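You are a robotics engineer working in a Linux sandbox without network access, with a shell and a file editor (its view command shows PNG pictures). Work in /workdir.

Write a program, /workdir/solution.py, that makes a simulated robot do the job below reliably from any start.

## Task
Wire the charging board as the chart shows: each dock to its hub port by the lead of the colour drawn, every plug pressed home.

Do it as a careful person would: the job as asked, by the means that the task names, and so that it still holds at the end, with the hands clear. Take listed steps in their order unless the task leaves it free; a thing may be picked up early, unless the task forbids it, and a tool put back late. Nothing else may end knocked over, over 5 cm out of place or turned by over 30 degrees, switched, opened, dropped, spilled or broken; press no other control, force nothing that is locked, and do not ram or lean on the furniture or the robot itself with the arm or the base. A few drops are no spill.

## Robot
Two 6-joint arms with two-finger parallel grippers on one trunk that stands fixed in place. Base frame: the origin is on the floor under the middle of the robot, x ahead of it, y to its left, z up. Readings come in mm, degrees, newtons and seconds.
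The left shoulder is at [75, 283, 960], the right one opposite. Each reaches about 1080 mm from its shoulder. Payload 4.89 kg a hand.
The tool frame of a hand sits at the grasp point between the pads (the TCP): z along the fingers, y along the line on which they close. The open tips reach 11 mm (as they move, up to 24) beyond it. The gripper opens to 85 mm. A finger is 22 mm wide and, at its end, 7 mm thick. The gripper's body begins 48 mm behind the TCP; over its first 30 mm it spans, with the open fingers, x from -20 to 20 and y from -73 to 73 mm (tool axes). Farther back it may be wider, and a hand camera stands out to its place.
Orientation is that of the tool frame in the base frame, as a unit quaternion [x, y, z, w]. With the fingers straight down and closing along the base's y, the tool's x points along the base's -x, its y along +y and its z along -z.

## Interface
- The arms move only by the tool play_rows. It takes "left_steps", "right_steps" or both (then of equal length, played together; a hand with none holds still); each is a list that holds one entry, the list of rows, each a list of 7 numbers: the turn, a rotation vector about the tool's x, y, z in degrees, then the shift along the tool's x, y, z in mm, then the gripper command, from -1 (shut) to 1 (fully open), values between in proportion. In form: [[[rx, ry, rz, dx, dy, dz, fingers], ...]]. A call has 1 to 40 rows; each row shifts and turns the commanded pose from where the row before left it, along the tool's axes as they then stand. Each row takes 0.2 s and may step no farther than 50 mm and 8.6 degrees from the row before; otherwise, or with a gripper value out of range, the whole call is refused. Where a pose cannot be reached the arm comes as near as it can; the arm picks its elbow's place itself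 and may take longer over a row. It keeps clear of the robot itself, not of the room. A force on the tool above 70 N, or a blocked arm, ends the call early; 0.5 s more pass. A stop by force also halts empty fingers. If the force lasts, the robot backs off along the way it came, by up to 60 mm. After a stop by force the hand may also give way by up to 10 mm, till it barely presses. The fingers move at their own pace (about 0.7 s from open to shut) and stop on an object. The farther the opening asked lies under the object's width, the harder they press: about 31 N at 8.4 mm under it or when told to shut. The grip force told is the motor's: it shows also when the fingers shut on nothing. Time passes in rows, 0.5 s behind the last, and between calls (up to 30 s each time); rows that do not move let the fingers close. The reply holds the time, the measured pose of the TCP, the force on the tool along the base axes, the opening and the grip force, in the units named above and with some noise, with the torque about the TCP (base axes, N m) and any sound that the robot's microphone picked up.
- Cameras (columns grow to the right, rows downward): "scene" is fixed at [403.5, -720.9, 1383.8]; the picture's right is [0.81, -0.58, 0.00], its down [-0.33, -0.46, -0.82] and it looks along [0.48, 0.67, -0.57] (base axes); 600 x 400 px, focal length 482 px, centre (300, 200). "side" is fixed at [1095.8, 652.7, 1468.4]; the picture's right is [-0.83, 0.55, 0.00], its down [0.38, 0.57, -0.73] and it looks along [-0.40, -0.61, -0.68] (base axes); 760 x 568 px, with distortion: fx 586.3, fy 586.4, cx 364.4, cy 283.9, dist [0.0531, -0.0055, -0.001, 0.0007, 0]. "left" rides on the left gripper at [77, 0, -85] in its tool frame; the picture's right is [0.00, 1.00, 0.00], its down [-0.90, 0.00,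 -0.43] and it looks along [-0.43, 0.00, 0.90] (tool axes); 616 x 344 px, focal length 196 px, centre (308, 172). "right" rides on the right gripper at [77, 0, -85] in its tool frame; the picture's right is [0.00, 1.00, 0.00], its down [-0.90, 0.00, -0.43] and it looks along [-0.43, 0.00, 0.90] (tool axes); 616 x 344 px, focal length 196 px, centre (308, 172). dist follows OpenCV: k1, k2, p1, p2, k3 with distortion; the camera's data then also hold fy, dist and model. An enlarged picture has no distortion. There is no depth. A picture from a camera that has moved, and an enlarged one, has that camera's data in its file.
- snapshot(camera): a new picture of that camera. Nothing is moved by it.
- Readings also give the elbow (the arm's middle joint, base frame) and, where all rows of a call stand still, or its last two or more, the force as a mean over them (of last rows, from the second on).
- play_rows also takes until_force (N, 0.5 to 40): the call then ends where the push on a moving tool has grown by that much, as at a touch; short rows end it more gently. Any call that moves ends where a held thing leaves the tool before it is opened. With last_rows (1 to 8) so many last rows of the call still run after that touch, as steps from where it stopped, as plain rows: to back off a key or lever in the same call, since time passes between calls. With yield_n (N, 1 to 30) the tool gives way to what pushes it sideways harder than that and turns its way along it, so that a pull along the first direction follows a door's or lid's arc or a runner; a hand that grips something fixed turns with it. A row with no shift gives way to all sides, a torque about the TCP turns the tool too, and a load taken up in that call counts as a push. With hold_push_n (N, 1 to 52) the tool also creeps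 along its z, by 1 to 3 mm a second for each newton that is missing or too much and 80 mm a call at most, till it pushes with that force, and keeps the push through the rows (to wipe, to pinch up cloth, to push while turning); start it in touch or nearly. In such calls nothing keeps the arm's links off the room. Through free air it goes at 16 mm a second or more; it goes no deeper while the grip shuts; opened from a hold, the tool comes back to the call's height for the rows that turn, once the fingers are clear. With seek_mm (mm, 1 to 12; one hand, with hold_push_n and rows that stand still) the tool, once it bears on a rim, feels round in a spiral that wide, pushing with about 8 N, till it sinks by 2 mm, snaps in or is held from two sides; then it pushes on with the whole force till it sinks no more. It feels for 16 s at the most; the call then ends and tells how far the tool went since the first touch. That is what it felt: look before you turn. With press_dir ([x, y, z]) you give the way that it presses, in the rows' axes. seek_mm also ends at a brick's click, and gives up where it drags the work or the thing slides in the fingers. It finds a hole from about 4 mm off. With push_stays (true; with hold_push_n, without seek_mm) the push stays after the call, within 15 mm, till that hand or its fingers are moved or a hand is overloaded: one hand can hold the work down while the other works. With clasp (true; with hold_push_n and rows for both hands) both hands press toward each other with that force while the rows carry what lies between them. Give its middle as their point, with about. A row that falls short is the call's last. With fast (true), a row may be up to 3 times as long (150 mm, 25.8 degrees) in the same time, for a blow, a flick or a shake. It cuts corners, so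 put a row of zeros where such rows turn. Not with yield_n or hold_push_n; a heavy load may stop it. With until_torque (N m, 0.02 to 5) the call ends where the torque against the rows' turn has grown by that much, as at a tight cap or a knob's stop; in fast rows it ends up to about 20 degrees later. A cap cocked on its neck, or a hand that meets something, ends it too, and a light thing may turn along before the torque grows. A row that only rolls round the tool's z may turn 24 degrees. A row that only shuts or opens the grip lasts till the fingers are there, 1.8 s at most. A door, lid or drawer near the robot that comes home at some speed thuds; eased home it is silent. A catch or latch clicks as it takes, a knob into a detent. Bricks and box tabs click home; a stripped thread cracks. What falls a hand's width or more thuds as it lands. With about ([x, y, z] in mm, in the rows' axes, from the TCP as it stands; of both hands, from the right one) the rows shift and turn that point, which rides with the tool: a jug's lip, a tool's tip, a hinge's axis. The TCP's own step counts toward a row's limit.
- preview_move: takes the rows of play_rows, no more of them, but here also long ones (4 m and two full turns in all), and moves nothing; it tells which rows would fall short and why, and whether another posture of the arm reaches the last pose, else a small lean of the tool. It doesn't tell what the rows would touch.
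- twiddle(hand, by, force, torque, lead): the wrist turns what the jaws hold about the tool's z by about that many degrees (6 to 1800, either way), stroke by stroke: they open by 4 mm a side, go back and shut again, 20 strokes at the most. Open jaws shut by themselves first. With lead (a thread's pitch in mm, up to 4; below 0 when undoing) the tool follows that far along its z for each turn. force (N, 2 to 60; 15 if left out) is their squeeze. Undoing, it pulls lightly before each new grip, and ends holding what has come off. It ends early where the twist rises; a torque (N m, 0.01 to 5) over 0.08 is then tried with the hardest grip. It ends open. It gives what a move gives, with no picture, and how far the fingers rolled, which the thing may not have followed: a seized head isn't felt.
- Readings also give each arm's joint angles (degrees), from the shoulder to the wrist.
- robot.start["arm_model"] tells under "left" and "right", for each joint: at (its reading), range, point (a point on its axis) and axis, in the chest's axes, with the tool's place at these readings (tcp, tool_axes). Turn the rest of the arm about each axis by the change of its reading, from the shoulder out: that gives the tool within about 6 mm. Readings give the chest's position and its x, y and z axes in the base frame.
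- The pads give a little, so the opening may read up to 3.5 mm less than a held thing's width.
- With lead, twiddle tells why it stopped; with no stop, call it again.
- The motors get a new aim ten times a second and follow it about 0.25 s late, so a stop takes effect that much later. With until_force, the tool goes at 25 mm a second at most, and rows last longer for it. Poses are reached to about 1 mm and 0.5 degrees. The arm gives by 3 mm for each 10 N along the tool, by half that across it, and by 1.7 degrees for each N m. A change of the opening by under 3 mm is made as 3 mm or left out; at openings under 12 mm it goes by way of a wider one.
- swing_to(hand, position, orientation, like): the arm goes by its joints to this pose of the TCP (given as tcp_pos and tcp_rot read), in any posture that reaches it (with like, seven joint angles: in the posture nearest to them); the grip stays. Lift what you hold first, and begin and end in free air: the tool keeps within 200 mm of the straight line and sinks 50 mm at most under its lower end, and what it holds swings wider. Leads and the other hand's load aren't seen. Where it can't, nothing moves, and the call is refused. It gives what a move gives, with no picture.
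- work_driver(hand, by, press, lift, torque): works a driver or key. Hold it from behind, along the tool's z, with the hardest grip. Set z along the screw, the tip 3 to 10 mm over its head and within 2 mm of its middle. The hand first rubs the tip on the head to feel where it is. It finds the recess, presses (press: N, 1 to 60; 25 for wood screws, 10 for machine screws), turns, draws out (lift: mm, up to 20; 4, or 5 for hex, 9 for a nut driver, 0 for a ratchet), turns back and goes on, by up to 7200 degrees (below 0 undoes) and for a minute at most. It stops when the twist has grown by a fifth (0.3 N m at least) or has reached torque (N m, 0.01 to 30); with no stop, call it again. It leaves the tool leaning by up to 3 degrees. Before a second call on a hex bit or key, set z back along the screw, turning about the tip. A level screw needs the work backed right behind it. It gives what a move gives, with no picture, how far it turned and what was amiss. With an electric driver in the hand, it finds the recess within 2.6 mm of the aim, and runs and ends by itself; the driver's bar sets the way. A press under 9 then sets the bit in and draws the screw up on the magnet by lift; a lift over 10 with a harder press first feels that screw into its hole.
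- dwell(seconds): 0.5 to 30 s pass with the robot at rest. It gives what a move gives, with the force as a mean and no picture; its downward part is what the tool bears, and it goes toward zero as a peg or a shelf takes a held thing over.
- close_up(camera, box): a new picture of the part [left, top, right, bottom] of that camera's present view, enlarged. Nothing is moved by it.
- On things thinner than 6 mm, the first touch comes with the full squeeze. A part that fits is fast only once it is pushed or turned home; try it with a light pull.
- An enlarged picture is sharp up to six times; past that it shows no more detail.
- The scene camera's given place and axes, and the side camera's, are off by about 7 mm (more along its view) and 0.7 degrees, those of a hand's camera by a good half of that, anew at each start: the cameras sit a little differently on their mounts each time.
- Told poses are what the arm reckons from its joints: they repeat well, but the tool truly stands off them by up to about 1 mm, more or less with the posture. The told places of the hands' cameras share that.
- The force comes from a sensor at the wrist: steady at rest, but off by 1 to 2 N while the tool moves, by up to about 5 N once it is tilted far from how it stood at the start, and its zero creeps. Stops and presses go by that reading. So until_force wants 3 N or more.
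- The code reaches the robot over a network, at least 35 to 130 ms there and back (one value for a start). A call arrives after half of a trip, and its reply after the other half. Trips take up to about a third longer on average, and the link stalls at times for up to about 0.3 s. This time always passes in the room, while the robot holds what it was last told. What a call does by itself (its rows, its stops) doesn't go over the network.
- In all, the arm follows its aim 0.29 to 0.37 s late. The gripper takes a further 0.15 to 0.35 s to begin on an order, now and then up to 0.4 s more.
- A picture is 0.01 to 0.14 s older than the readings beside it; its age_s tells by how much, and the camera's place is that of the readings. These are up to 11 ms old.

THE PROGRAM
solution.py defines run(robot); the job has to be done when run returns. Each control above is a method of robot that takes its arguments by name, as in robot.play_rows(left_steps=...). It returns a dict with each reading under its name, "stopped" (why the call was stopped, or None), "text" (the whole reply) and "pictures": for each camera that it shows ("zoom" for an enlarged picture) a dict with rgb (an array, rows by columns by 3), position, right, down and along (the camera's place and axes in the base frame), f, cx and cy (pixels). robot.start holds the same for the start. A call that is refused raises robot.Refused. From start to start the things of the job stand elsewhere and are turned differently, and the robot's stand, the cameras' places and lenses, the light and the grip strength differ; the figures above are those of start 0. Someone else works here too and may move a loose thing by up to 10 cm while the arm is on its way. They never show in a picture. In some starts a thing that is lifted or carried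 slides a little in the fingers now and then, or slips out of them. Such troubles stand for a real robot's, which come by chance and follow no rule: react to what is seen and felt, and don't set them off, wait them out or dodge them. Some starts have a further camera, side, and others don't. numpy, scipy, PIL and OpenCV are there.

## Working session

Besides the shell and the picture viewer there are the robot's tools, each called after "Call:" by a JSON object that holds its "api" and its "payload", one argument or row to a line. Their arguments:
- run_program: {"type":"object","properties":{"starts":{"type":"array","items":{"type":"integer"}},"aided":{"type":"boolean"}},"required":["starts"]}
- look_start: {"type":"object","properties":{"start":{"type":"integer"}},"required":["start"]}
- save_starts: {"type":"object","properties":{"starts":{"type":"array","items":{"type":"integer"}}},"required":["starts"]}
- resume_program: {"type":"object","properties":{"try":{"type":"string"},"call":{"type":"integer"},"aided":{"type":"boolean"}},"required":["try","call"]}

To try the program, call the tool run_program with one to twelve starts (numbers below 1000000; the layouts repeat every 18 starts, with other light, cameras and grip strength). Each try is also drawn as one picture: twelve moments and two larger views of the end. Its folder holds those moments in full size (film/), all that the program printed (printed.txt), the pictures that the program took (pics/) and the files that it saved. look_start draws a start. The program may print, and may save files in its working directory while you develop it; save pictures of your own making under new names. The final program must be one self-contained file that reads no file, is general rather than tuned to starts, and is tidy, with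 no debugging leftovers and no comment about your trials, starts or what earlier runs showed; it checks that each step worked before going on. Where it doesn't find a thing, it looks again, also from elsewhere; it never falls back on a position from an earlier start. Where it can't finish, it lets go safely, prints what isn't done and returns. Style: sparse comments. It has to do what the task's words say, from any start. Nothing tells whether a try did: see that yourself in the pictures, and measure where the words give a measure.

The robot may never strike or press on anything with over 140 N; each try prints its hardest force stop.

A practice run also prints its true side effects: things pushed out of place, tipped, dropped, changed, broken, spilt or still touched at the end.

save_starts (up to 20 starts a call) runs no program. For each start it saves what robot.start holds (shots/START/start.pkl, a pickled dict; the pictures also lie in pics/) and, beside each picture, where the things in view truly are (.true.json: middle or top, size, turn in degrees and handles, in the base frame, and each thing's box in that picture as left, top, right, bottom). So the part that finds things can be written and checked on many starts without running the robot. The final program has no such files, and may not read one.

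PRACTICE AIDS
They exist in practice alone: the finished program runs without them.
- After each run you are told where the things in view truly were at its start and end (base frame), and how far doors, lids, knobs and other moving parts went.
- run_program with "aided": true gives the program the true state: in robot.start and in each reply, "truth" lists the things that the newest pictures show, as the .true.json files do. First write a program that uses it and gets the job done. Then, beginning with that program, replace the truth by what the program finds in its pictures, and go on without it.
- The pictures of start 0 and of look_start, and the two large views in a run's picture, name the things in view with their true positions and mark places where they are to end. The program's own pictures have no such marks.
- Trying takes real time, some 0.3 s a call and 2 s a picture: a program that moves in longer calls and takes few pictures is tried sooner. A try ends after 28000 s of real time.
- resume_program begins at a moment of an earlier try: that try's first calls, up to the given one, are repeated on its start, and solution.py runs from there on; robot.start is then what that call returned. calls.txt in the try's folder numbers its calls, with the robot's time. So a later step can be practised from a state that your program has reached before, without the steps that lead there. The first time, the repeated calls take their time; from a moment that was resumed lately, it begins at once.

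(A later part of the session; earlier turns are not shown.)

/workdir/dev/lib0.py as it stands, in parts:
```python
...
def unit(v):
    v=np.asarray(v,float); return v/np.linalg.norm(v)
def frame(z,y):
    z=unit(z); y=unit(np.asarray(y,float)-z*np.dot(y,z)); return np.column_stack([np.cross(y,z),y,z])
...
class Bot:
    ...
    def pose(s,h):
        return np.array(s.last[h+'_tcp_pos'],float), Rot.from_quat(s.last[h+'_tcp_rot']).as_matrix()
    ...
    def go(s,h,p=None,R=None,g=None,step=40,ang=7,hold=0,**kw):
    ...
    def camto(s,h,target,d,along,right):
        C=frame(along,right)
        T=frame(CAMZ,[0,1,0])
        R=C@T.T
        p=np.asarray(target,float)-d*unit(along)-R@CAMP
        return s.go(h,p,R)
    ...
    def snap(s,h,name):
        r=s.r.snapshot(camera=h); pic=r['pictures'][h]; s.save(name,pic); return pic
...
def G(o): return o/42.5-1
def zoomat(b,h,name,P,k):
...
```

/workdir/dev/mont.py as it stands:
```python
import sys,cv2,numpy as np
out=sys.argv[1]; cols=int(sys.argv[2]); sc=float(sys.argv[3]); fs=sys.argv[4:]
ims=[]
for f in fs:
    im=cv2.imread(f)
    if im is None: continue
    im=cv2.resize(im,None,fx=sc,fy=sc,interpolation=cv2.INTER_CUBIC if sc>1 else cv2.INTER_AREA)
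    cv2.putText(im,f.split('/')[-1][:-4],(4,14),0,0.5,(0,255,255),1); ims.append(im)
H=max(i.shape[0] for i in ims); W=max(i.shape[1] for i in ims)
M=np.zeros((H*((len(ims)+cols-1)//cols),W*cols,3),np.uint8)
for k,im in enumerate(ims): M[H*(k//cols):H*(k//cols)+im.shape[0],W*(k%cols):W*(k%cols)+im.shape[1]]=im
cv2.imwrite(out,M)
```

View /workdir/v/m.png

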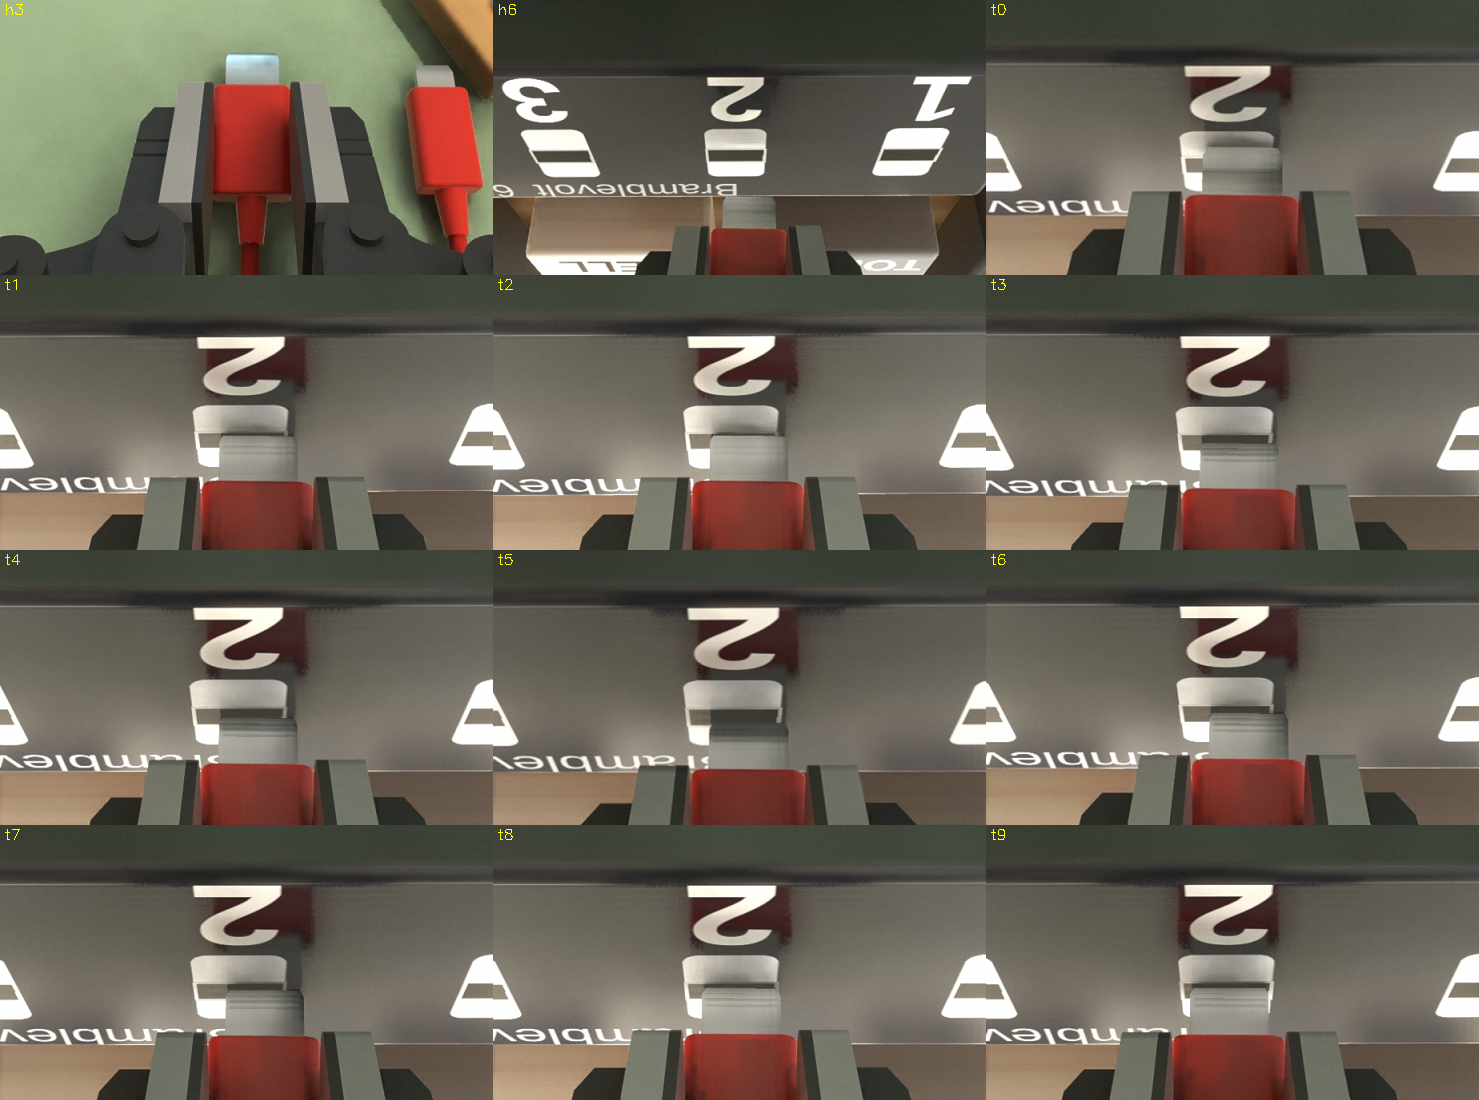

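```bash
cd /workdir; tail -3 runs/004_start0/calls.txt; cat > dev/e4.py <<'EOF'
def truth(b,name):
    r=b.r.snapshot(camera='scene')
    for t in r['truth']:
        if t['name']==name: print('   T',t['centre'],t['yaw'],t['tilt'],t['foot_top_z'])
def run(robot):
    b=Bot(robot); h='right'; b.grip[h]=-1
    t=np.radians(35); Ri=frame([np.sin(t),0,-np.cos(t)],[0,1,0])
    P=np.array([745.6,31.8,821.0]); port=[764,32,784]
    for k,(dx,dy) in enumerate([(-4,0),(-3,0),(-2,0),(-1,0),(0,0),(1,0)]):
        b.go(h,P+[dx,dy,4],Ri,step=15,hold=1)
        b.go(h,P+[dx,dy,-12],Ri,step=2,until_force=4)
        r=robot.dwell(seconds=0.5); b.last=r; print('#',dx,dy,np.array(r['right_tcp_pos'])-P,r['right_wrist_force'])
        zoomat(b,h,'t%d'%k,port,6)
        if r['right_tcp_pos'][2]<P[2]-1.5: break
        b.go(h,b.pose(h)[0]+[0,0,4],Ri,step=5)
    for i in range(14):
        d=Ri.T@np.array([0,0,-1.])
        r=robot.play_rows(right_steps=[[[0,0,0,*d,-1],[0,0,0,0,0,0,-1],[0,0,0,0,0,0,-1]]]); b.last=r
        print('#',i,np.array(r['right_tcp_pos'])-P,r['right_wrist_force'],[l for l in r['text'].split('\n')[18:] if 'chest' not in l and 'allow' not in l])
        if i%3==2: zoomat(b,h,'u%d'%i,port,6)
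        if r['right_wrist_force'][2]>35: break
    truth(b,'red plug')
    zoomat(b,h,'v0',port,6)
    b.go(h,g=G(28),hold=4)
    zoomat(b,h,'v1',port,6)
    b.go(h,b.pose(h)[0]-Ri[:,2]*50)
    zoomat(b,h,'v2',port,6)
    truth(b,'red plug')
    b.go(h,[550,-200,950])
    zoomat(b,'scene','v3',port,2)
EOF
cat dev/lib0.py dev/e4.py > solution.py
```

```text
58 68.5 s dwell
59 68.6 s close_up
60 69.8 s play_rows
```

Call:
{"api": "resume_program", "payload": {
  "try": "004_start0",
  "call": 60,
  "aided": true
}}

```text
start 0: the program ran to its end; ended at 122 s after 58 calls; force stops 0; side effects: none; picture: runs/005_start0/film.png
truly, at the start (base frame, mm): red lead middle [642.0, -300.0, 742.0]; red plug middle [667.0, -205.0, 744.0], turned -27.0 degrees; red plug middle [704.0, -225.0, 744.0], turned -27.0 degrees; green lead middle [716.0, 262.0, 742.0]; green plug middle [666.0, 178.0, 744.0], turned 162.0 degrees; green plug middle [706.0, 165.0, 745.0], turned 162.0 degrees; blue lead middle [949.0, -366.0, 742.0]; blue plug middle [918.0, -273.0, 744.0], turned 6.0 degrees; blue plug middle [960.0, -270.0, 744.0], turned 6.0 degrees; orange lead middle [941.0, 329.0, 742.0]; orange plug middle [948.0, 231.0, 744.0], turned -163.0 degrees; orange plug middle [989.0, 243.0, 745.0], turned -163.0 degrees; purple lead middle [851.0, 318.0, 742.0]; purple plug middle [791.0, 241.0, 744.0], turned 155.0 degrees; purple plug middle [829.0, 224.0, 744.0], turned 155.0 degrees
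truly, at the end (base frame, mm): red lead middle [789.0, -73.0, 808.0]; red plug middle [765.0, 32.0, 801.0], turned 90.0 degrees; red plug middle [704.0, -171.0, 748.0], turned -59.0 degrees; green lead middle [716.0, 262.0, 742.0]; green plug middle [666.0, 178.0, 744.0], turned 162.0 degrees; green plug middle [706.0, 165.0, 745.0], turned 162.0 degrees; blue lead middle [949.0, -366.0, 742.0]; blue plug middle [918.0, -273.0, 744.0], turned 6.0 degrees; blue plug middle [960.0, -270.0, 744.0], turned 6.0 degrees; orange lead middle [941.0, 329.0, 742.0]; orange plug middle [948.0, 231.0, 744.0], turned -163.0 degrees; orange plug middle [989.0, 243.0, 745.0], turned -163.0 degrees; purple lead middle [851.0, 318.0, 742.0]; purple plug middle [791.0, 241.0, 744.0], turned 155.0 degrees; purple plug middle [829.0, 224.0, 744.0], turned 155.0 degrees
7] open 16.8 J [28.8, 49.6, 0.0, 83.1, 164.2, 106.2, 24.0] t 93.2
go right [746.6  31.8 825. ] err [-0.1 -0.6 -0.2] [-0.03  0.45 -0.11] F [0.0, -1.1, 0.4] open 16.8 J [28.5, 49.4, 0.0, 83.0, 163.7, 105.7, 24.0] t 94.2
STOP stopped in row 4 (right hand): the force on the tool changed by as much as was asked; the commanded pose now lies on the row's line, as far along as the tool got
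go right [746.6  31.8 809. ] err [-0.2  0.1 12.3] [-0.03  0.45 -0.11] F [-0.8, -0.8, 1.4] open 16.8 J [28.6, 49.8, 0.0, 82.9, 164.0, 105.7, 24.1] t 95.5
# 1 0 [0.8 0.1 0.4] [-0.6, -1.0, 1.2]
go right [746.4  31.9 825.4] err [0. 0. 0.] [-0.11 -0.28  0.03] F [-0.6, -1.3, 0.8] open 16.8 J [28.7, 49.5, 0.0, 83.3, 164.7, 106.0, 24.0] t 97.5
# 0 [0.8 0.1 3.4] [-0.6, -1.4, 0.9] ['right_elbow: [340.8, -259.0, 1236.0]']
# 1 [0.8 0.2 2.4] [-0.5, -1.4, 1.4] ['right_elbow: [340.9, -258.0, 1235.1]']
# 2 [0.8 0.1 1.3] [-0.4, -1.5, 1.0] ['right_elbow: [340.9, -258.0, 1235.1]']
# 3 [0.5 0.  0.5] [-3.6, -2.0, 2.9] ['right_elbow: [342.0, -258.1, 1233.9]']
# 4 [0.2 0.  0. ] [-0.9, -1.4, 1.7] ['right_elbow: [342.0, -258.1, 1233.9]']
# 5 [ 0.3 -0.1 -0.5] [-0.3, -1.3, 3.1] ['right_elbow: [342.0, -258.1, 1233.9]']
# 6 [ 0.4 -0.2 -1.4] [-2.3, -0.9, 4.7] ['right_elbow: [342.0, -258.0, 1233.1]']
# 7 [ 0.3  0.3 -1.9] [-2.2, -3.3, 5.2] ['right_elbow: [342.9, -257.1, 1233.1]']
# 8 [ 0.3  0.2 -2.2] [-2.5, -1.2, 7.2] ['right_elbow: [342.9, -257.1, 1233.1]']
# 9 [ 0.1  0.3 -2.3] [-0.9, -2.0, 7.4] ['right_elbow: [343.0, -256.9, 1232.1]']
# 10 [ 0.2  0.2 -2.5] [-2.7, -1.3, 9.2] ['right_elbow: [343.0, -256.9, 1232.1]']
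# 11 [ 0.   0.2 -2.7] [-1.7, -2.4, 10.7] ['right_elbow: [343.0, -256.9, 1232.1]']
# 12 [ 0.2 -0.1 -4.2] [-3.1, -1.3, 11.2] ['right_elbow: [343.8, -256.9, 1231.1]']
# 13 [ 0.1  0.  -4.3] [-1.6, -2.3, 11.1] ['right_elbow: [343.8, -256.9, 1231.1]']
   T [765.0, 32.0, 801.0] 90.0 3 [780.0, 822.0]
   T [704.0, -171.0, 748.0] -59.0 70 [738.0, 758.0]
go right [745.7  31.8 816.7] err [-0.1  0.   0. ] [-0.   -0.14 -0.  ] F [-0.3, -1.4, 1.2] open 28.1 J [28.8, 50.3, 0.0, 83.7, 166.5, 106.3, 24.0] t 117.9
go right [716.92  31.8  857.66] err [ 1.28 -0.5  -5.36] [ 0.11  0.72 -0.03] F [0.2, -0.7, 0.8] open 28.1 J [29.8, 44.7, 0.0, 87.6, 163.9, 106.6, 25.0] t 119.0
   T [765.0, 32.0, 801.0] 90.0 3 [780.0, 822.0]
   T [704.0, -171.0, 748.0] -59.0 70 [738.0, 758.0]
go right [ 550. -200.  950.] err [-1.3  0.9 -1.1] [-0.22 -0.22  0.07] F [0.0, -1.3, 0.4] open 28.1 J [13.3, 6.4, 0.0, 132.0, 173.0, 97.4, 10.9] t 121.4
```

```bash
cd /workdir/runs/005*; grep -v '^go\|^STOP' printed.txt; python3 ../../dev/mont.py ../../v/m.png 3 0.8 t?.png u*.png v?.png
```

```text
# -4 0 [-4.   0.3  0.2] [-0.5, -1.3, 2.1]
# -3 0 [-3.1 -0.3  0. ] [-0.5, -1.9, 1.4]
# -2 0 [-1.4  0.  -0.1] [0.4, -1.5, 1.3]
# -1 0 [-1.   0.  -1.4] [0.4, -1.5, 2.0]
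# 0 0 [-0.2  0.  -1.4] [0.0, -1.0, 1.3]
# 1 0 [0.8 0.1 0.4] [-0.6, -1.0, 1.2]
# 0 [0.8 0.1 3.4] [-0.6, -1.4, 0.9] ['right_elbow: [340.8, -259.0, 1236.0]']
# 1 [0.8 0.2 2.4] [-0.5, -1.4, 1.4] ['right_elbow: [340.9, -258.0, 1235.1]']
# 2 [0.8 0.1 1.3] [-0.4, -1.5, 1.0] ['right_elbow: [340.9, -258.0, 1235.1]']
# 3 [0.5 0.  0.5] [-3.6, -2.0, 2.9] ['right_elbow: [342.0, -258.1, 1233.9]']
# 4 [0.2 0.  0. ] [-0.9, -1.4, 1.7] ['right_elbow: [342.0, -258.1, 1233.9]']
# 5 [ 0.3 -0.1 -0.5] [-0.3, -1.3, 3.1] ['right_elbow: [342.0, -258.1, 1233.9]']
# 6 [ 0.4 -0.2 -1.4] [-2.3, -0.9, 4.7] ['right_elbow: [342.0, -258.0, 1233.1]']
# 7 [ 0.3  0.3 -1.9] [-2.2, -3.3, 5.2] ['right_elbow: [342.9, -257.1, 1233.1]']
# 8 [ 0.3  0.2 -2.2] [-2.5, -1.2, 7.2] ['right_elbow: [342.9, -257.1, 1233.1]']
# 9 [ 0.1  0.3 -2.3] [-0.9, -2.0, 7.4] ['right_elbow: [343.0, -256.9, 1232.1]']
# 10 [ 0.2  0.2 -2.5] [-2.7, -1.3, 9.2] ['right_elbow: [343.0, -256.9, 1232.1]']
# 11 [ 0.   0.2 -2.7] [-1.7, -2.4, 10.7] ['right_elbow: [343.0, -256.9, 1232.1]']
# 12 [ 0.2 -0.1 -4.2] [-3.1, -1.3, 11.2] ['right_elbow: [343.8, -256.9, 1231.1]']
# 13 [ 0.1  0.  -4.3] [-1.6, -2.3, 11.1] ['right_elbow: [343.8, -256.9, 1231.1]']
   T [765.0, 32.0, 801.0] 90.0 3 [780.0, 822.0]
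   T [704.0, -171.0, 748.0] -59.0 70 [738.0, 758.0]
   T [765.0, 32.0, 801.0] 90.0 3 [780.0, 822.0]
   T [704.0, -171.0, 748.0] -59.0 70 [738.0, 758.0]
```

View /workdir/v/m.png

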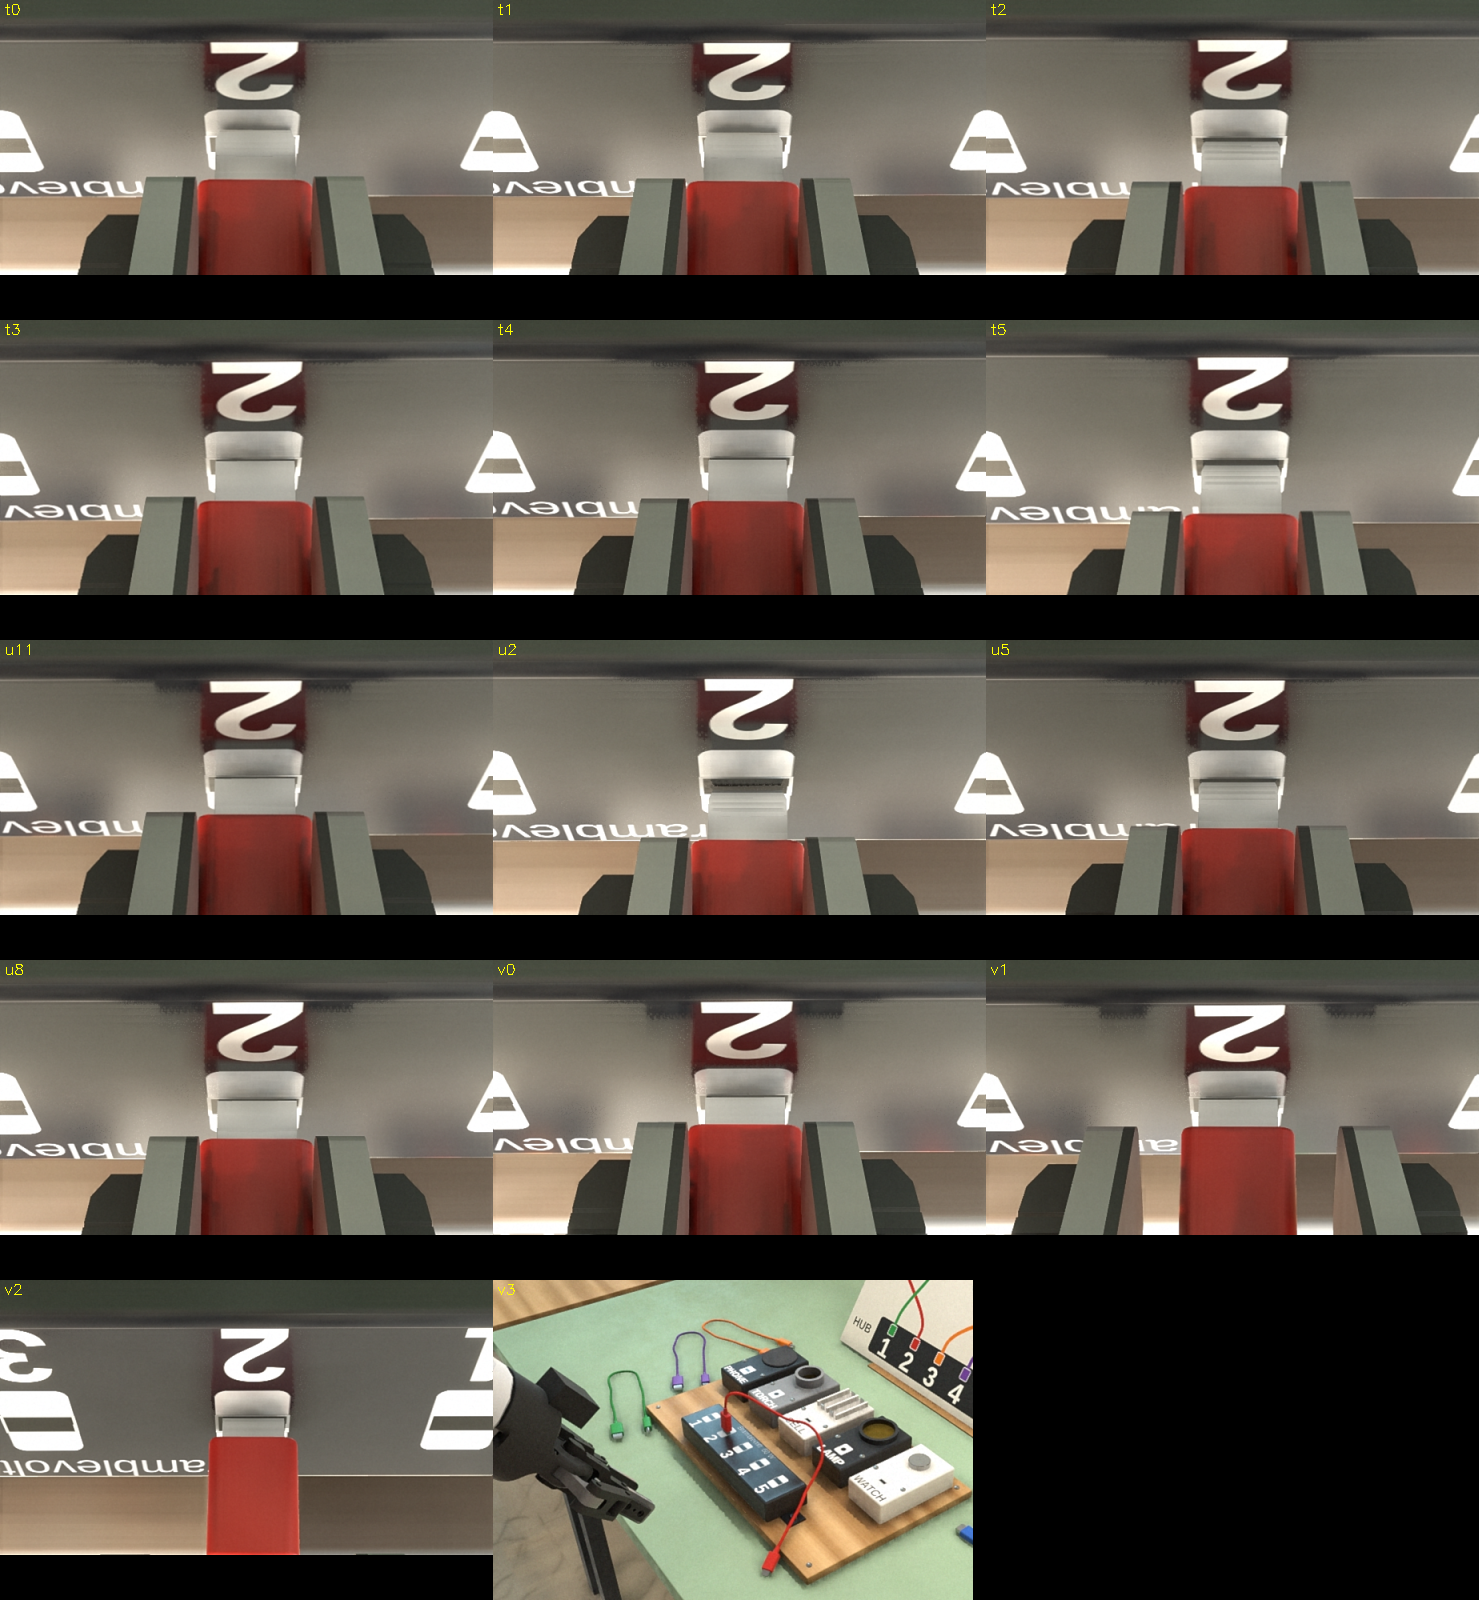

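```bash
cd /workdir; tail -10 runs/005_start0/calls.txt; cat > dev/e5.py <<'EOF'
def truth(b,name):
    r=b.r.snapshot(camera='scene')
    for t in r['truth']:
        if t['name']==name and t['tilt']<30: print('   T',t['centre'],t['yaw'],t['tilt'],t['foot_top_z'])
def run(robot):
    b=Bot(robot); h='right'; b.grip[h]=-1
    t=np.radians(35); Ri=frame([np.sin(t),0,-np.cos(t)],[0,1,0])
    P=np.array([745.6,31.8,821.0]); port=[764,32,784]
    for i in range(20):
        d=Ri.T@np.array([0,0,-1.5])
        r=robot.play_rows(right_steps=[[[0,0,0,*d,-1],[0,0,0,0,0,0,-1],[0,0,0,0,0,0,-1]]]); b.last=r
        print('#',i,np.array(r['right_tcp_pos'])-P,r['right_wrist_force'],np.degrees(Rot.from_matrix(b.pose(h)[1]@Ri.T).as_rotvec()),[l for l in r['text'].split('\n')[19:] if 'chest' not in l and 'allow' not in l])
        if i%3==2: zoomat(b,h,'u%02d'%i,port,6); truth(b,'red plug')
        if r['right_wrist_force'][2]>38: break
    truth(b,'red plug')
    zoomat(b,h,'v0',port,6)
    for i in range(20):
        d=Ri.T@np.array([0,0,2])
        r=robot.play_rows(right_steps=[[[0,0,0,*d,-1],[0,0,0,0,0,0,-1],[0,0,0,0,0,0,-1]]]); b.last=r
        print('#',i,np.array(r['right_tcp_pos'])-P,r['right_wrist_force'],[l for l in r['text'].split('\n')[19:] if 'chest' not in l and 'allow' not in l])
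        if r['right_tcp_pos'][2]>P[2]: break
EOF
cat dev/lib0.py dev/e5.py > solution.py
```

```text
109 115.5 s snapshot
110 115.6 s close_up
111 117.9 s play_rows
112 118.0 s close_up
113 119.0 s play_rows
114 119.1 s close_up
115 119.2 s snapshot
116 121.4 s play_rows
117 121.5 s snapshot
118 121.6 s close_up
```

Call:
{"api": "resume_program", "payload": {
  "try": "005_start0",
  "call": 110,
  "aided": true
}}

```text
start 0: the program ran to its end; ended at 157 s after 44 calls; force stops 0; side effects: cb red lead a is still touched; picture: runs/006_start0/film.png
truly, at the start (base frame, mm): red lead middle [642.0, -300.0, 742.0]; red plug middle [667.0, -205.0, 744.0], turned -27.0 degrees; red plug middle [704.0, -225.0, 744.0], turned -27.0 degrees; green lead middle [716.0, 262.0, 742.0]; green plug middle [666.0, 178.0, 744.0], turned 162.0 degrees; green plug middle [706.0, 165.0, 745.0], turned 162.0 degrees; blue lead middle [949.0, -366.0, 742.0]; blue plug middle [918.0, -273.0, 744.0], turned 6.0 degrees; blue plug middle [960.0, -270.0, 744.0], turned 6.0 degrees; orange lead middle [941.0, 329.0, 742.0]; orange plug middle [948.0, 231.0, 744.0], turned -163.0 degrees; orange plug middle [989.0, 243.0, 745.0], turned -163.0 degrees; purple lead middle [851.0, 318.0, 742.0]; purple plug middle [791.0, 241.0, 744.0], turned 155.0 degrees; purple plug middle [829.0, 224.0, 744.0], turned 155.0 degrees
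truly, at the end (base frame, mm): red lead middle [788.0, -72.0, 810.0]; red plug middle [764.0, 32.0, 808.0], turned 90.0 degrees; red plug middle [704.0, -171.0, 748.0], turned -59.0 degrees; green lead middle [716.0, 262.0, 742.0]; green plug middle [666.0, 178.0, 744.0], turned 162.0 degrees; green plug middle [706.0, 165.0, 745.0], turned 162.0 degrees; blue lead middle [949.0, -366.0, 742.0]; blue plug middle [918.0, -273.0, 744.0], turned 6.0 degrees; blue plug middle [960.0, -270.0, 744.0], turned 6.0 degrees; orange lead middle [941.0, 329.0, 742.0]; orange plug middle [948.0, 231.0, 744.0], turned -163.0 degrees; orange plug middle [989.0, 243.0, 745.0], turned -163.0 degrees; purple lead middle [851.0, 318.0, 742.0]; purple plug middle [791.0, 241.0, 744.0], turned 155.0 degrees; purple plug middle [829.0, 224.0, 744.0], turned 155.0 degrees
# 0 [-0.1  0.2 -4.5] [-2.1, -2.5, 14.2] [ 0.11 -1.    0.03] []
# 1 [ 0.  -0.3 -4.9] [-4.3, -2.0, 15.9] [ 0.22 -1.    0.07] []
# 2 [-0.1 -0.2 -5.3] [-2.8, -2.7, 17.2] [ 0.11 -1.22  0.03] []
   T [765.0, 32.0, 800.0] 90.0 2 [779.0, 821.0]
# 3 [ 0.   0.  -9.3] [-3.6, -1.7, 12.6] [ 0.22 -0.89  0.07] ['heard: snap']
# 4 [-0.2  0.1 -9.4] [-2.6, -2.9, 15.9] [ 0.18 -1.36 -0.18] []
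# 5 [-0.3  0.1 -9.5] [-2.7, -2.6, 17.6] [ 0.18 -1.36 -0.18] []
   T [765.0, 32.0, 796.0] 90.0 2 [775.0, 817.0]
# 6 [-0.4  0.1 -9.6] [-3.3, -3.4, 20.7] [ 0.18 -1.62 -0.18] []
# 7 [-0.5  0.1 -9.7] [-3.5, -3.6, 22.2] [ 0.18 -1.72 -0.18] []
# 8 [-0.5  0.1 -9.7] [-6.0, -3.1, 24.2] [ 0.29 -1.72 -0.15] []
   T [765.0, 32.0, 796.0] 90.0 2 [775.0, 817.0]
# 9 [-0.8  0.2 -9.8] [-5.3, -4.6, 27.5] [ 0.18 -1.98 -0.18] []
# 10 [ -0.6   0.1 -10.1] [-6.5, -3.8, 28.6] [ 0.18 -1.98 -0.18] []
# 11 [ -0.4   0.3 -10.9] [-4.9, -5.3, 30.5] [ 0.29 -2.2  -0.15] []
   T [765.0, 32.0, 796.0] 90.0 2 [775.0, 817.0]
# 12 [ -0.4   0.3 -11.1] [-5.3, -5.4, 32.3] [ 0.21 -2.34 -0.29] []
# 13 [ -0.5   0.3 -11.2] [-5.5, -5.9, 34.6] [ 0.21 -2.34 -0.29] []
# 14 [ -0.5   0.3 -11.2] [-5.8, -6.0, 38.1] [ 0.1  -2.45 -0.33] []
   T [765.0, 32.0, 796.0] 90.0 2 [775.0, 817.0]
   T [765.0, 32.0, 796.0] 90.0 2 [775.0, 817.0]
# 0 [ -0.4   0.3 -11.2] [-5.3, -5.6, 34.9] []
# 1 [ -0.4   0.3 -11.1] [-4.8, -4.9, 30.9] []
# 2 [ -0.3   0.3 -11.1] [-4.6, -4.6, 27.7] []
# 3 [ -0.2   0.3 -11. ] [-3.8, -4.3, 24.2] []
# 4 [ -0.2   0.2 -11. ] [-3.7, -3.7, 20.4] []
# 5 [ -0.1   0.2 -10.9] [-3.1, -3.3, 18.9] []
# 6 [  0.    0.2 -10.9] [-2.3, -3.2, 15.6] []
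# 7 [  0.1   0.2 -10.8] [-1.8, -2.4, 12.3] []
# 8 [  0.    0.  -10.8] [-1.0, -1.7, 9.1] []
# 9 [  0.1   0.  -10.6] [-0.8, -1.9, 5.0] []
# 10 [  0.2   0.  -10.5] [-0.1, -1.7, 1.7] []
# 11 [  0.3   0.1 -10.4] [2.3, -2.0, -1.8] []
# 12 [  0.3   0.1 -10.3] [2.9, -1.5, -3.6] []
# 13 [  0.5   0.1 -10.2] [3.5, -1.3, -6.6] []
# 14 [ 0.7  0.  -8.6] [3.9, -1.3, -8.1] []
# 15 [ 0.9 -0.1 -6.7] [3.6, 0.0, -8.4] []
# 16 [0.  0.4 1.5] [-0.9, -1.3, 0.6] ['heard: pop']
```

```bash
cd /workdir/runs/006*; grep -v '^go\|^STOP' printed.txt; python3 ../../dev/mont.py ../../v/m.png 3 0.8 u*.png v?.png
```

```text
# 0 [-0.1  0.2 -4.5] [-2.1, -2.5, 14.2] [ 0.11 -1.    0.03] []
# 1 [ 0.  -0.3 -4.9] [-4.3, -2.0, 15.9] [ 0.22 -1.    0.07] []
# 2 [-0.1 -0.2 -5.3] [-2.8, -2.7, 17.2] [ 0.11 -1.22  0.03] []
   T [765.0, 32.0, 800.0] 90.0 2 [779.0, 821.0]
# 3 [ 0.   0.  -9.3] [-3.6, -1.7, 12.6] [ 0.22 -0.89  0.07] ['heard: snap']
# 4 [-0.2  0.1 -9.4] [-2.6, -2.9, 15.9] [ 0.18 -1.36 -0.18] []
# 5 [-0.3  0.1 -9.5] [-2.7, -2.6, 17.6] [ 0.18 -1.36 -0.18] []
   T [765.0, 32.0, 796.0] 90.0 2 [775.0, 817.0]
# 6 [-0.4  0.1 -9.6] [-3.3, -3.4, 20.7] [ 0.18 -1.62 -0.18] []
# 7 [-0.5  0.1 -9.7] [-3.5, -3.6, 22.2] [ 0.18 -1.72 -0.18] []
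# 8 [-0.5  0.1 -9.7] [-6.0, -3.1, 24.2] [ 0.29 -1.72 -0.15] []
   T [765.0, 32.0, 796.0] 90.0 2 [775.0, 817.0]
# 9 [-0.8  0.2 -9.8] [-5.3, -4.6, 27.5] [ 0.18 -1.98 -0.18] []
# 10 [ -0.6   0.1 -10.1] [-6.5, -3.8, 28.6] [ 0.18 -1.98 -0.18] []
# 11 [ -0.4   0.3 -10.9] [-4.9, -5.3, 30.5] [ 0.29 -2.2  -0.15] []
   T [765.0, 32.0, 796.0] 90.0 2 [775.0, 817.0]
# 12 [ -0.4   0.3 -11.1] [-5.3, -5.4, 32.3] [ 0.21 -2.34 -0.29] []
# 13 [ -0.5   0.3 -11.2] [-5.5, -5.9, 34.6] [ 0.21 -2.34 -0.29] []
# 14 [ -0.5   0.3 -11.2] [-5.8, -6.0, 38.1] [ 0.1  -2.45 -0.33] []
   T [765.0, 32.0, 796.0] 90.0 2 [775.0, 817.0]
   T [765.0, 32.0, 796.0] 90.0 2 [775.0, 817.0]
# 0 [ -0.4   0.3 -11.2] [-5.3, -5.6, 34.9] []
# 1 [ -0.4   0.3 -11.1] [-4.8, -4.9, 30.9] []
# 2 [ -0.3   0.3 -11.1] [-4.6, -4.6, 27.7] []
# 3 [ -0.2   0.3 -11. ] [-3.8, -4.3, 24.2] []
# 4 [ -0.2   0.2 -11. ] [-3.7, -3.7, 20.4] []
# 5 [ -0.1   0.2 -10.9] [-3.1, -3.3, 18.9] []
# 6 [  0.    0.2 -10.9] [-2.3, -3.2, 15.6] []
# 7 [  0.1   0.2 -10.8] [-1.8, -2.4, 12.3] []
# 8 [  0.    0.  -10.8] [-1.0, -1.7, 9.1] []
# 9 [  0.1   0.  -10.6] [-0.8, -1.9, 5.0] []
# 10 [  0.2   0.  -10.5] [-0.1, -1.7, 1.7] []
# 11 [  0.3   0.1 -10.4] [2.3, -2.0, -1.8] []
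# 12 [  0.3   0.1 -10.3] [2.9, -1.5, -3.6] []
# 13 [  0.5   0.1 -10.2] [3.5, -1.3, -6.6] []
# 14 [ 0.7  0.  -8.6] [3.9, -1.3, -8.1] []
# 15 [ 0.9 -0.1 -6.7] [3.6, 0.0, -8.4] []
# 16 [0.  0.4 1.5] [-0.9, -1.3, 0.6] ['heard: pop']
```

View /workdir/v/m.png

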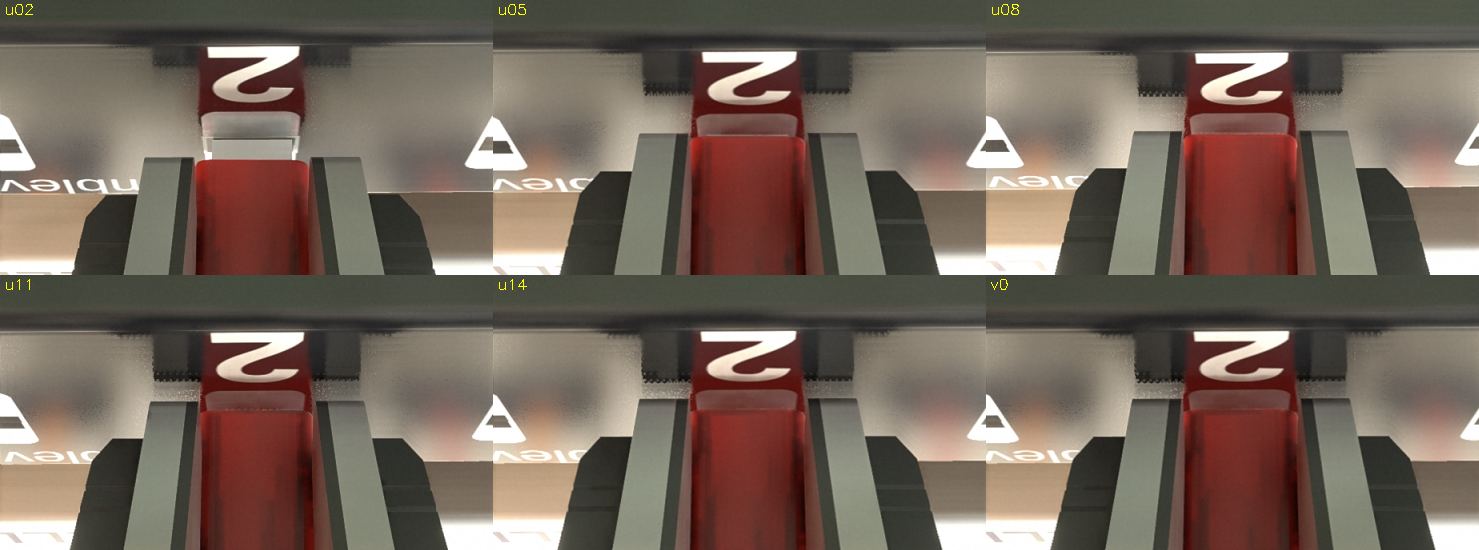

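```bash
cd /workdir; cat > dev/e6.py <<'EOF'
def Rz(a): return Rot.from_euler('z',a,degrees=True).as_matrix()
def tilt(t): 
    t=np.radians(t); return frame([np.sin(t),0,-np.cos(t)],[0,1,0])
def run(robot):
    b=Bot(robot)
    # gripper seen from the other hand
    b.go('right',[600,-80,900],tilt(0),G(17))
    C=frame([0,-1,0],[1,0,0])
    b.camto('left',[600,-80,990],380,unit([0,-1,-0.0]),[1,0,0])
    b.snap('left','g0'); zoomat(b,'left','g1',[600,-80,990],1.25)
    b.go('right',[600,-80,900],Rz(90)@tilt(0),G(17),hold=2)
    zoomat(b,'left','g2',[600,-80,990],1.25)
    zoomat(b,'left','g3',[600,-80,920],3)
    b.go('right',g=G(36),hold=3)
    zoomat(b,'left','g4',[600,-80,920],3)
    b.go('left',[550,400,1050],tilt(0))
    h='right'
    b.go(h,[760,-40,960],tilt(0),1,hold=2); zoomat(b,h,'c0',[800,-10,784],1.5)
    b.go(h,[800,-40,900],tilt(0),1,hold=2); zoomat(b,h,'c1',[800,-10,784],1.2)
    zoomat(b,h,'d0',[865,-10,784],6);zoomat(b,h,'d1',[865,-90,784],6);zoomat(b,h,'d2',[765,-10,784],6)
    b.go(h,[780,-10,920],tilt(35),1,hold=2); zoomat(b,h,'c2',[800,-10,784],1.2)
    b.go(h,[760,-10,1000],tilt(65),1,hold=2); b.snap(h,'c3')
    b.go(h,[760,-150,960],tilt(65),1,hold=2); b.snap(h,'c4')
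    b.go(h,[800,-100,920],Rz(90)@tilt(-35),1,hold=2); b.snap(h,'c5')
    b.go(h,[760,-60,920],Rz(90)@tilt(0),1,hold=2); b.snap(h,'c6')
    b.go(h,[760,0,920],Rz(-60)@tilt(0),1,hold=2); b.snap(h,'c7')
    b.go(h,[650,-215,850],Rz(-27)@tilt(0),1,hold=2)
    b.camto('right',[685,-215,744],150,[0,0,-1],[0,1,0])
    zoomat(b,h,'p0',[667,-205,744],6); zoomat(b,h,'p1',[704,-225,744],6)
    b.go(h,[685,-215,790],tilt(40),1,hold=2)
    zoomat(b,h,'p2',[667,-205,744],6); zoomat(b,h,'p3',[704,-225,744],6)
    b.go(h,[550,-400,1050],tilt(0))
    h='left'
    b.camto(h,[686,171,744],260,[0,0,-1],[0,1,0])
    b.camto(h,[686,171,744],150,[0,0,-1],[0,1,0])
    zoomat(b,h,'p4',[706,165,745],6)
    b.go(h,[686,171,800],tilt(40),1,hold=2)
    zoomat(b,h,'p5',[706,165,745],6)
EOF
cat dev/lib0.py dev/e6.py > solution.py
```

```text
(no output)
```

Call:
{"api": "run_program", "payload": {
  "starts": [0]
}}

```text
start 0: the program ran to its end; ended at 57 s after 42 calls; force stops 0; side effects: none; picture: runs/007_start0/film.png
truly, at the start (base frame, mm): red lead middle [642.0, -300.0, 742.0]; red plug middle [667.0, -205.0, 744.0], turned -27.0 degrees; red plug middle [704.0, -225.0, 744.0], turned -27.0 degrees; green lead middle [716.0, 262.0, 742.0]; green plug middle [666.0, 178.0, 744.0], turned 162.0 degrees; green plug middle [706.0, 165.0, 745.0], turned 162.0 degrees; blue lead middle [949.0, -366.0, 742.0]; blue plug middle [918.0, -273.0, 744.0], turned 6.0 degrees; blue plug middle [960.0, -270.0, 744.0], turned 6.0 degrees; orange lead middle [941.0, 329.0, 742.0]; orange plug middle [948.0, 231.0, 744.0], turned -163.0 degrees; orange plug middle [989.0, 243.0, 745.0], turned -163.0 degrees; purple lead middle [851.0, 318.0, 742.0]; purple plug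 middle [791.0, 241.0, 744.0], turned 155.0 degrees; purple plug middle [829.0, 224.0, 744.0], turned 155.0 degrees
truly, at the end (base frame, mm): red lead middle [642.0, -300.0, 742.0]; red plug middle [667.0, -205.0, 744.0], turned -27.0 degrees; red plug middle [704.0, -225.0, 744.0], turned -27.0 degrees; green lead middle [716.0, 262.0, 742.0]; green plug middle [666.0, 178.0, 744.0], turned 162.0 degrees; green plug middle [706.0, 165.0, 745.0], turned 162.0 degrees; blue lead middle [949.0, -366.0, 742.0]; blue plug middle [918.0, -273.0, 744.0], turned 6.0 degrees; blue plug middle [960.0, -270.0, 744.0], turned 6.0 degrees; orange lead middle [941.0, 329.0, 742.0]; orange plug middle [948.0, 231.0, 744.0], turned -163.0 degrees; orange plug middle [989.0, 243.0, 745.0], turned -163.0 degrees; purple lead middle [851.0, 318.0, 742.0]; purple plug middle [791.0, 241.0, 744.0], turned 155.0 degrees; purple plug middle [829.0, 224.0, 744.0], turned 155.0 degrees
rr [0.  0.1 0. ] [0. 0. 0.] F [-0.3, 0.0, -0.1] open 36.3 J [20.1, 26.1, 0.0, 94.4, 120.6, 90.2, -69.8] t 11.5
go left [ 550.  400. 1050.] err [ 0.6 -0.1  1.1] [-0.34  0.    0.23] F [-0.4, 0.7, -0.2] open 85.1 J [-13.4, -1.2, 0.0, 104.8, 103.7, 90.3, -13.6] t 15.4
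go right [760. -40. 960.] err [-0.7  0.5 -0.1] [0. 0. 0.] F [-0.4, -0.5, -0.4] open 85.1 J [18.9, 44.5, 0.0, 54.5, 98.9, 90.0, 18.9] t 19.1
go right [800. -40. 900.] err [ 0.6 -0.5  0.4] [0. 0. 0.] F [-0.4, 0.2, -0.6] open 85.1 J [17.9, 52.4, 0.0, 48.8, 101.2, 90.0, 17.9] t 20.6
go right [780. -10. 920.] err [ 0.1 -0.2 -0.1] [-0.25 -0.17 -0.04] F [0.4, -1.4, 0.9] open 85.1 J [24.3, 41.9, 0.0, 80.9, 155.6, 103.5, 20.2] t 22.9
go right [ 760.  -10. 1000.] err [0.4 1.4 0.3] [ 0.13  0.   -0.22] F [-0.7, -1.9, 2.2] open 85.1 J [28.4, 41.6, 0.0, 90.7, 194.3, 115.6, 12.7] t 25.1
go right [ 760. -150.  960.] err [-0.7 -0.7 -0.3] [ 0.13  0.   -0.22] F [0.3, -1.5, 2.0] open 85.1 J [15.3, 38.5, 0.0, 106.3, 209.0, 103.9, 6.4] t 27.0
go right [ 800. -100.  920.] err [ 0.2  0.1 -0.4] [-0.1  -0.54  0.05] F [-1.7, 0.7, -0.2] open 85.1 J [22.8, 61.0, 0.0, 32.1, 78.1, 121.5, -62.9] t 31.7
go right [760. -60. 920.] err [0.  0.2 0.7] [ 0.    0.16 -0.32] F [-0.4, -0.4, -0.3] open 85.1 J [17.4, 44.3, 0.0, 60.7, 105.0, 90.1, -72.8] t 33.9
go right [760.   0. 920.] err [ 0.2 -0.2  0.3] [ 0.26 -0.02 -0.1 ] F [0.2, -0.3, -0.1] open 85.1 J [21.5, 49.2, 0.0, 51.9, 100.8, 90.0, 81.4] t 39.4
go right [ 650. -215.  850.] err [-1.1  0.2 -1.3] [-0.14 -0.08  0.29] F [0.1, 0.0, 0.0] open 85.1 J [6.8, 28.3, 0.0, 100.1, 128.5, 89.9, 34.1] t 41.9
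go right [ 717.97 -215.    784.15] err [-0.07  0.9  -0.05] [-0.26 -0.06 -0.41] F [-0.7, 1.5, -1.0] open 85.1 J [5.3, 52.3, 0.0, 64.2, 91.2, 87.5, 4.4] t 43.8
go right [ 685. -215.  790.] err [0.4 0.  0.3] [ 0.18 -0.13 -0.19] F [0.1, -1.6, 1.4] open 85.1 J [8.5, 41.4, 0.0, 118.1, 199.3, 95.7, 6.3] t 47.0
go right [ 550. -400. 1050.] err [-0.2  0.3  0.5] [-0.23 -0.23  0.11] F [-0.2, 0.1, -0.5] open 85.1 J [-13.6, -1.4, 0.0, 105.0, 103.8, 89.8, -13.5] t 49.6
go left [718.97 171.   894.15] err [-0.37 -0.3   0.35] [ 0.22 -0.06  0.05] F [-0.8, 0.1, 0.0] open 85.1 J [8.4, 48.4, 0.0, 54.4, 77.6, 86.2, 7.6] t 52.2
go left [718.97 171.   784.15] err [-0.07  0.1   0.65] [0.22 0.07 0.05] F [0.0, 0.2, 0.0] open 85.1 J [8.4, 54.1, 0.0, 60.5, 89.4, 86.2, 7.6] t 53.5
go left [686. 171. 800.] err [0.2 0.3 0. ] [0.   0.12 0.  ] F [0.5, -0.5, 0.9] open 85.1 J [13.3, 41.0, 0.0, 115.1, 195.2, 98.5, 10.3] t 56.6
```

```bash
cd /workdir/runs/007*; python3 ../../dev/mont.py ../../v/m.png 2 1.4 g1.png g2.png g3.png g4.png c3.png c1.png
```

```text
(no output)
```

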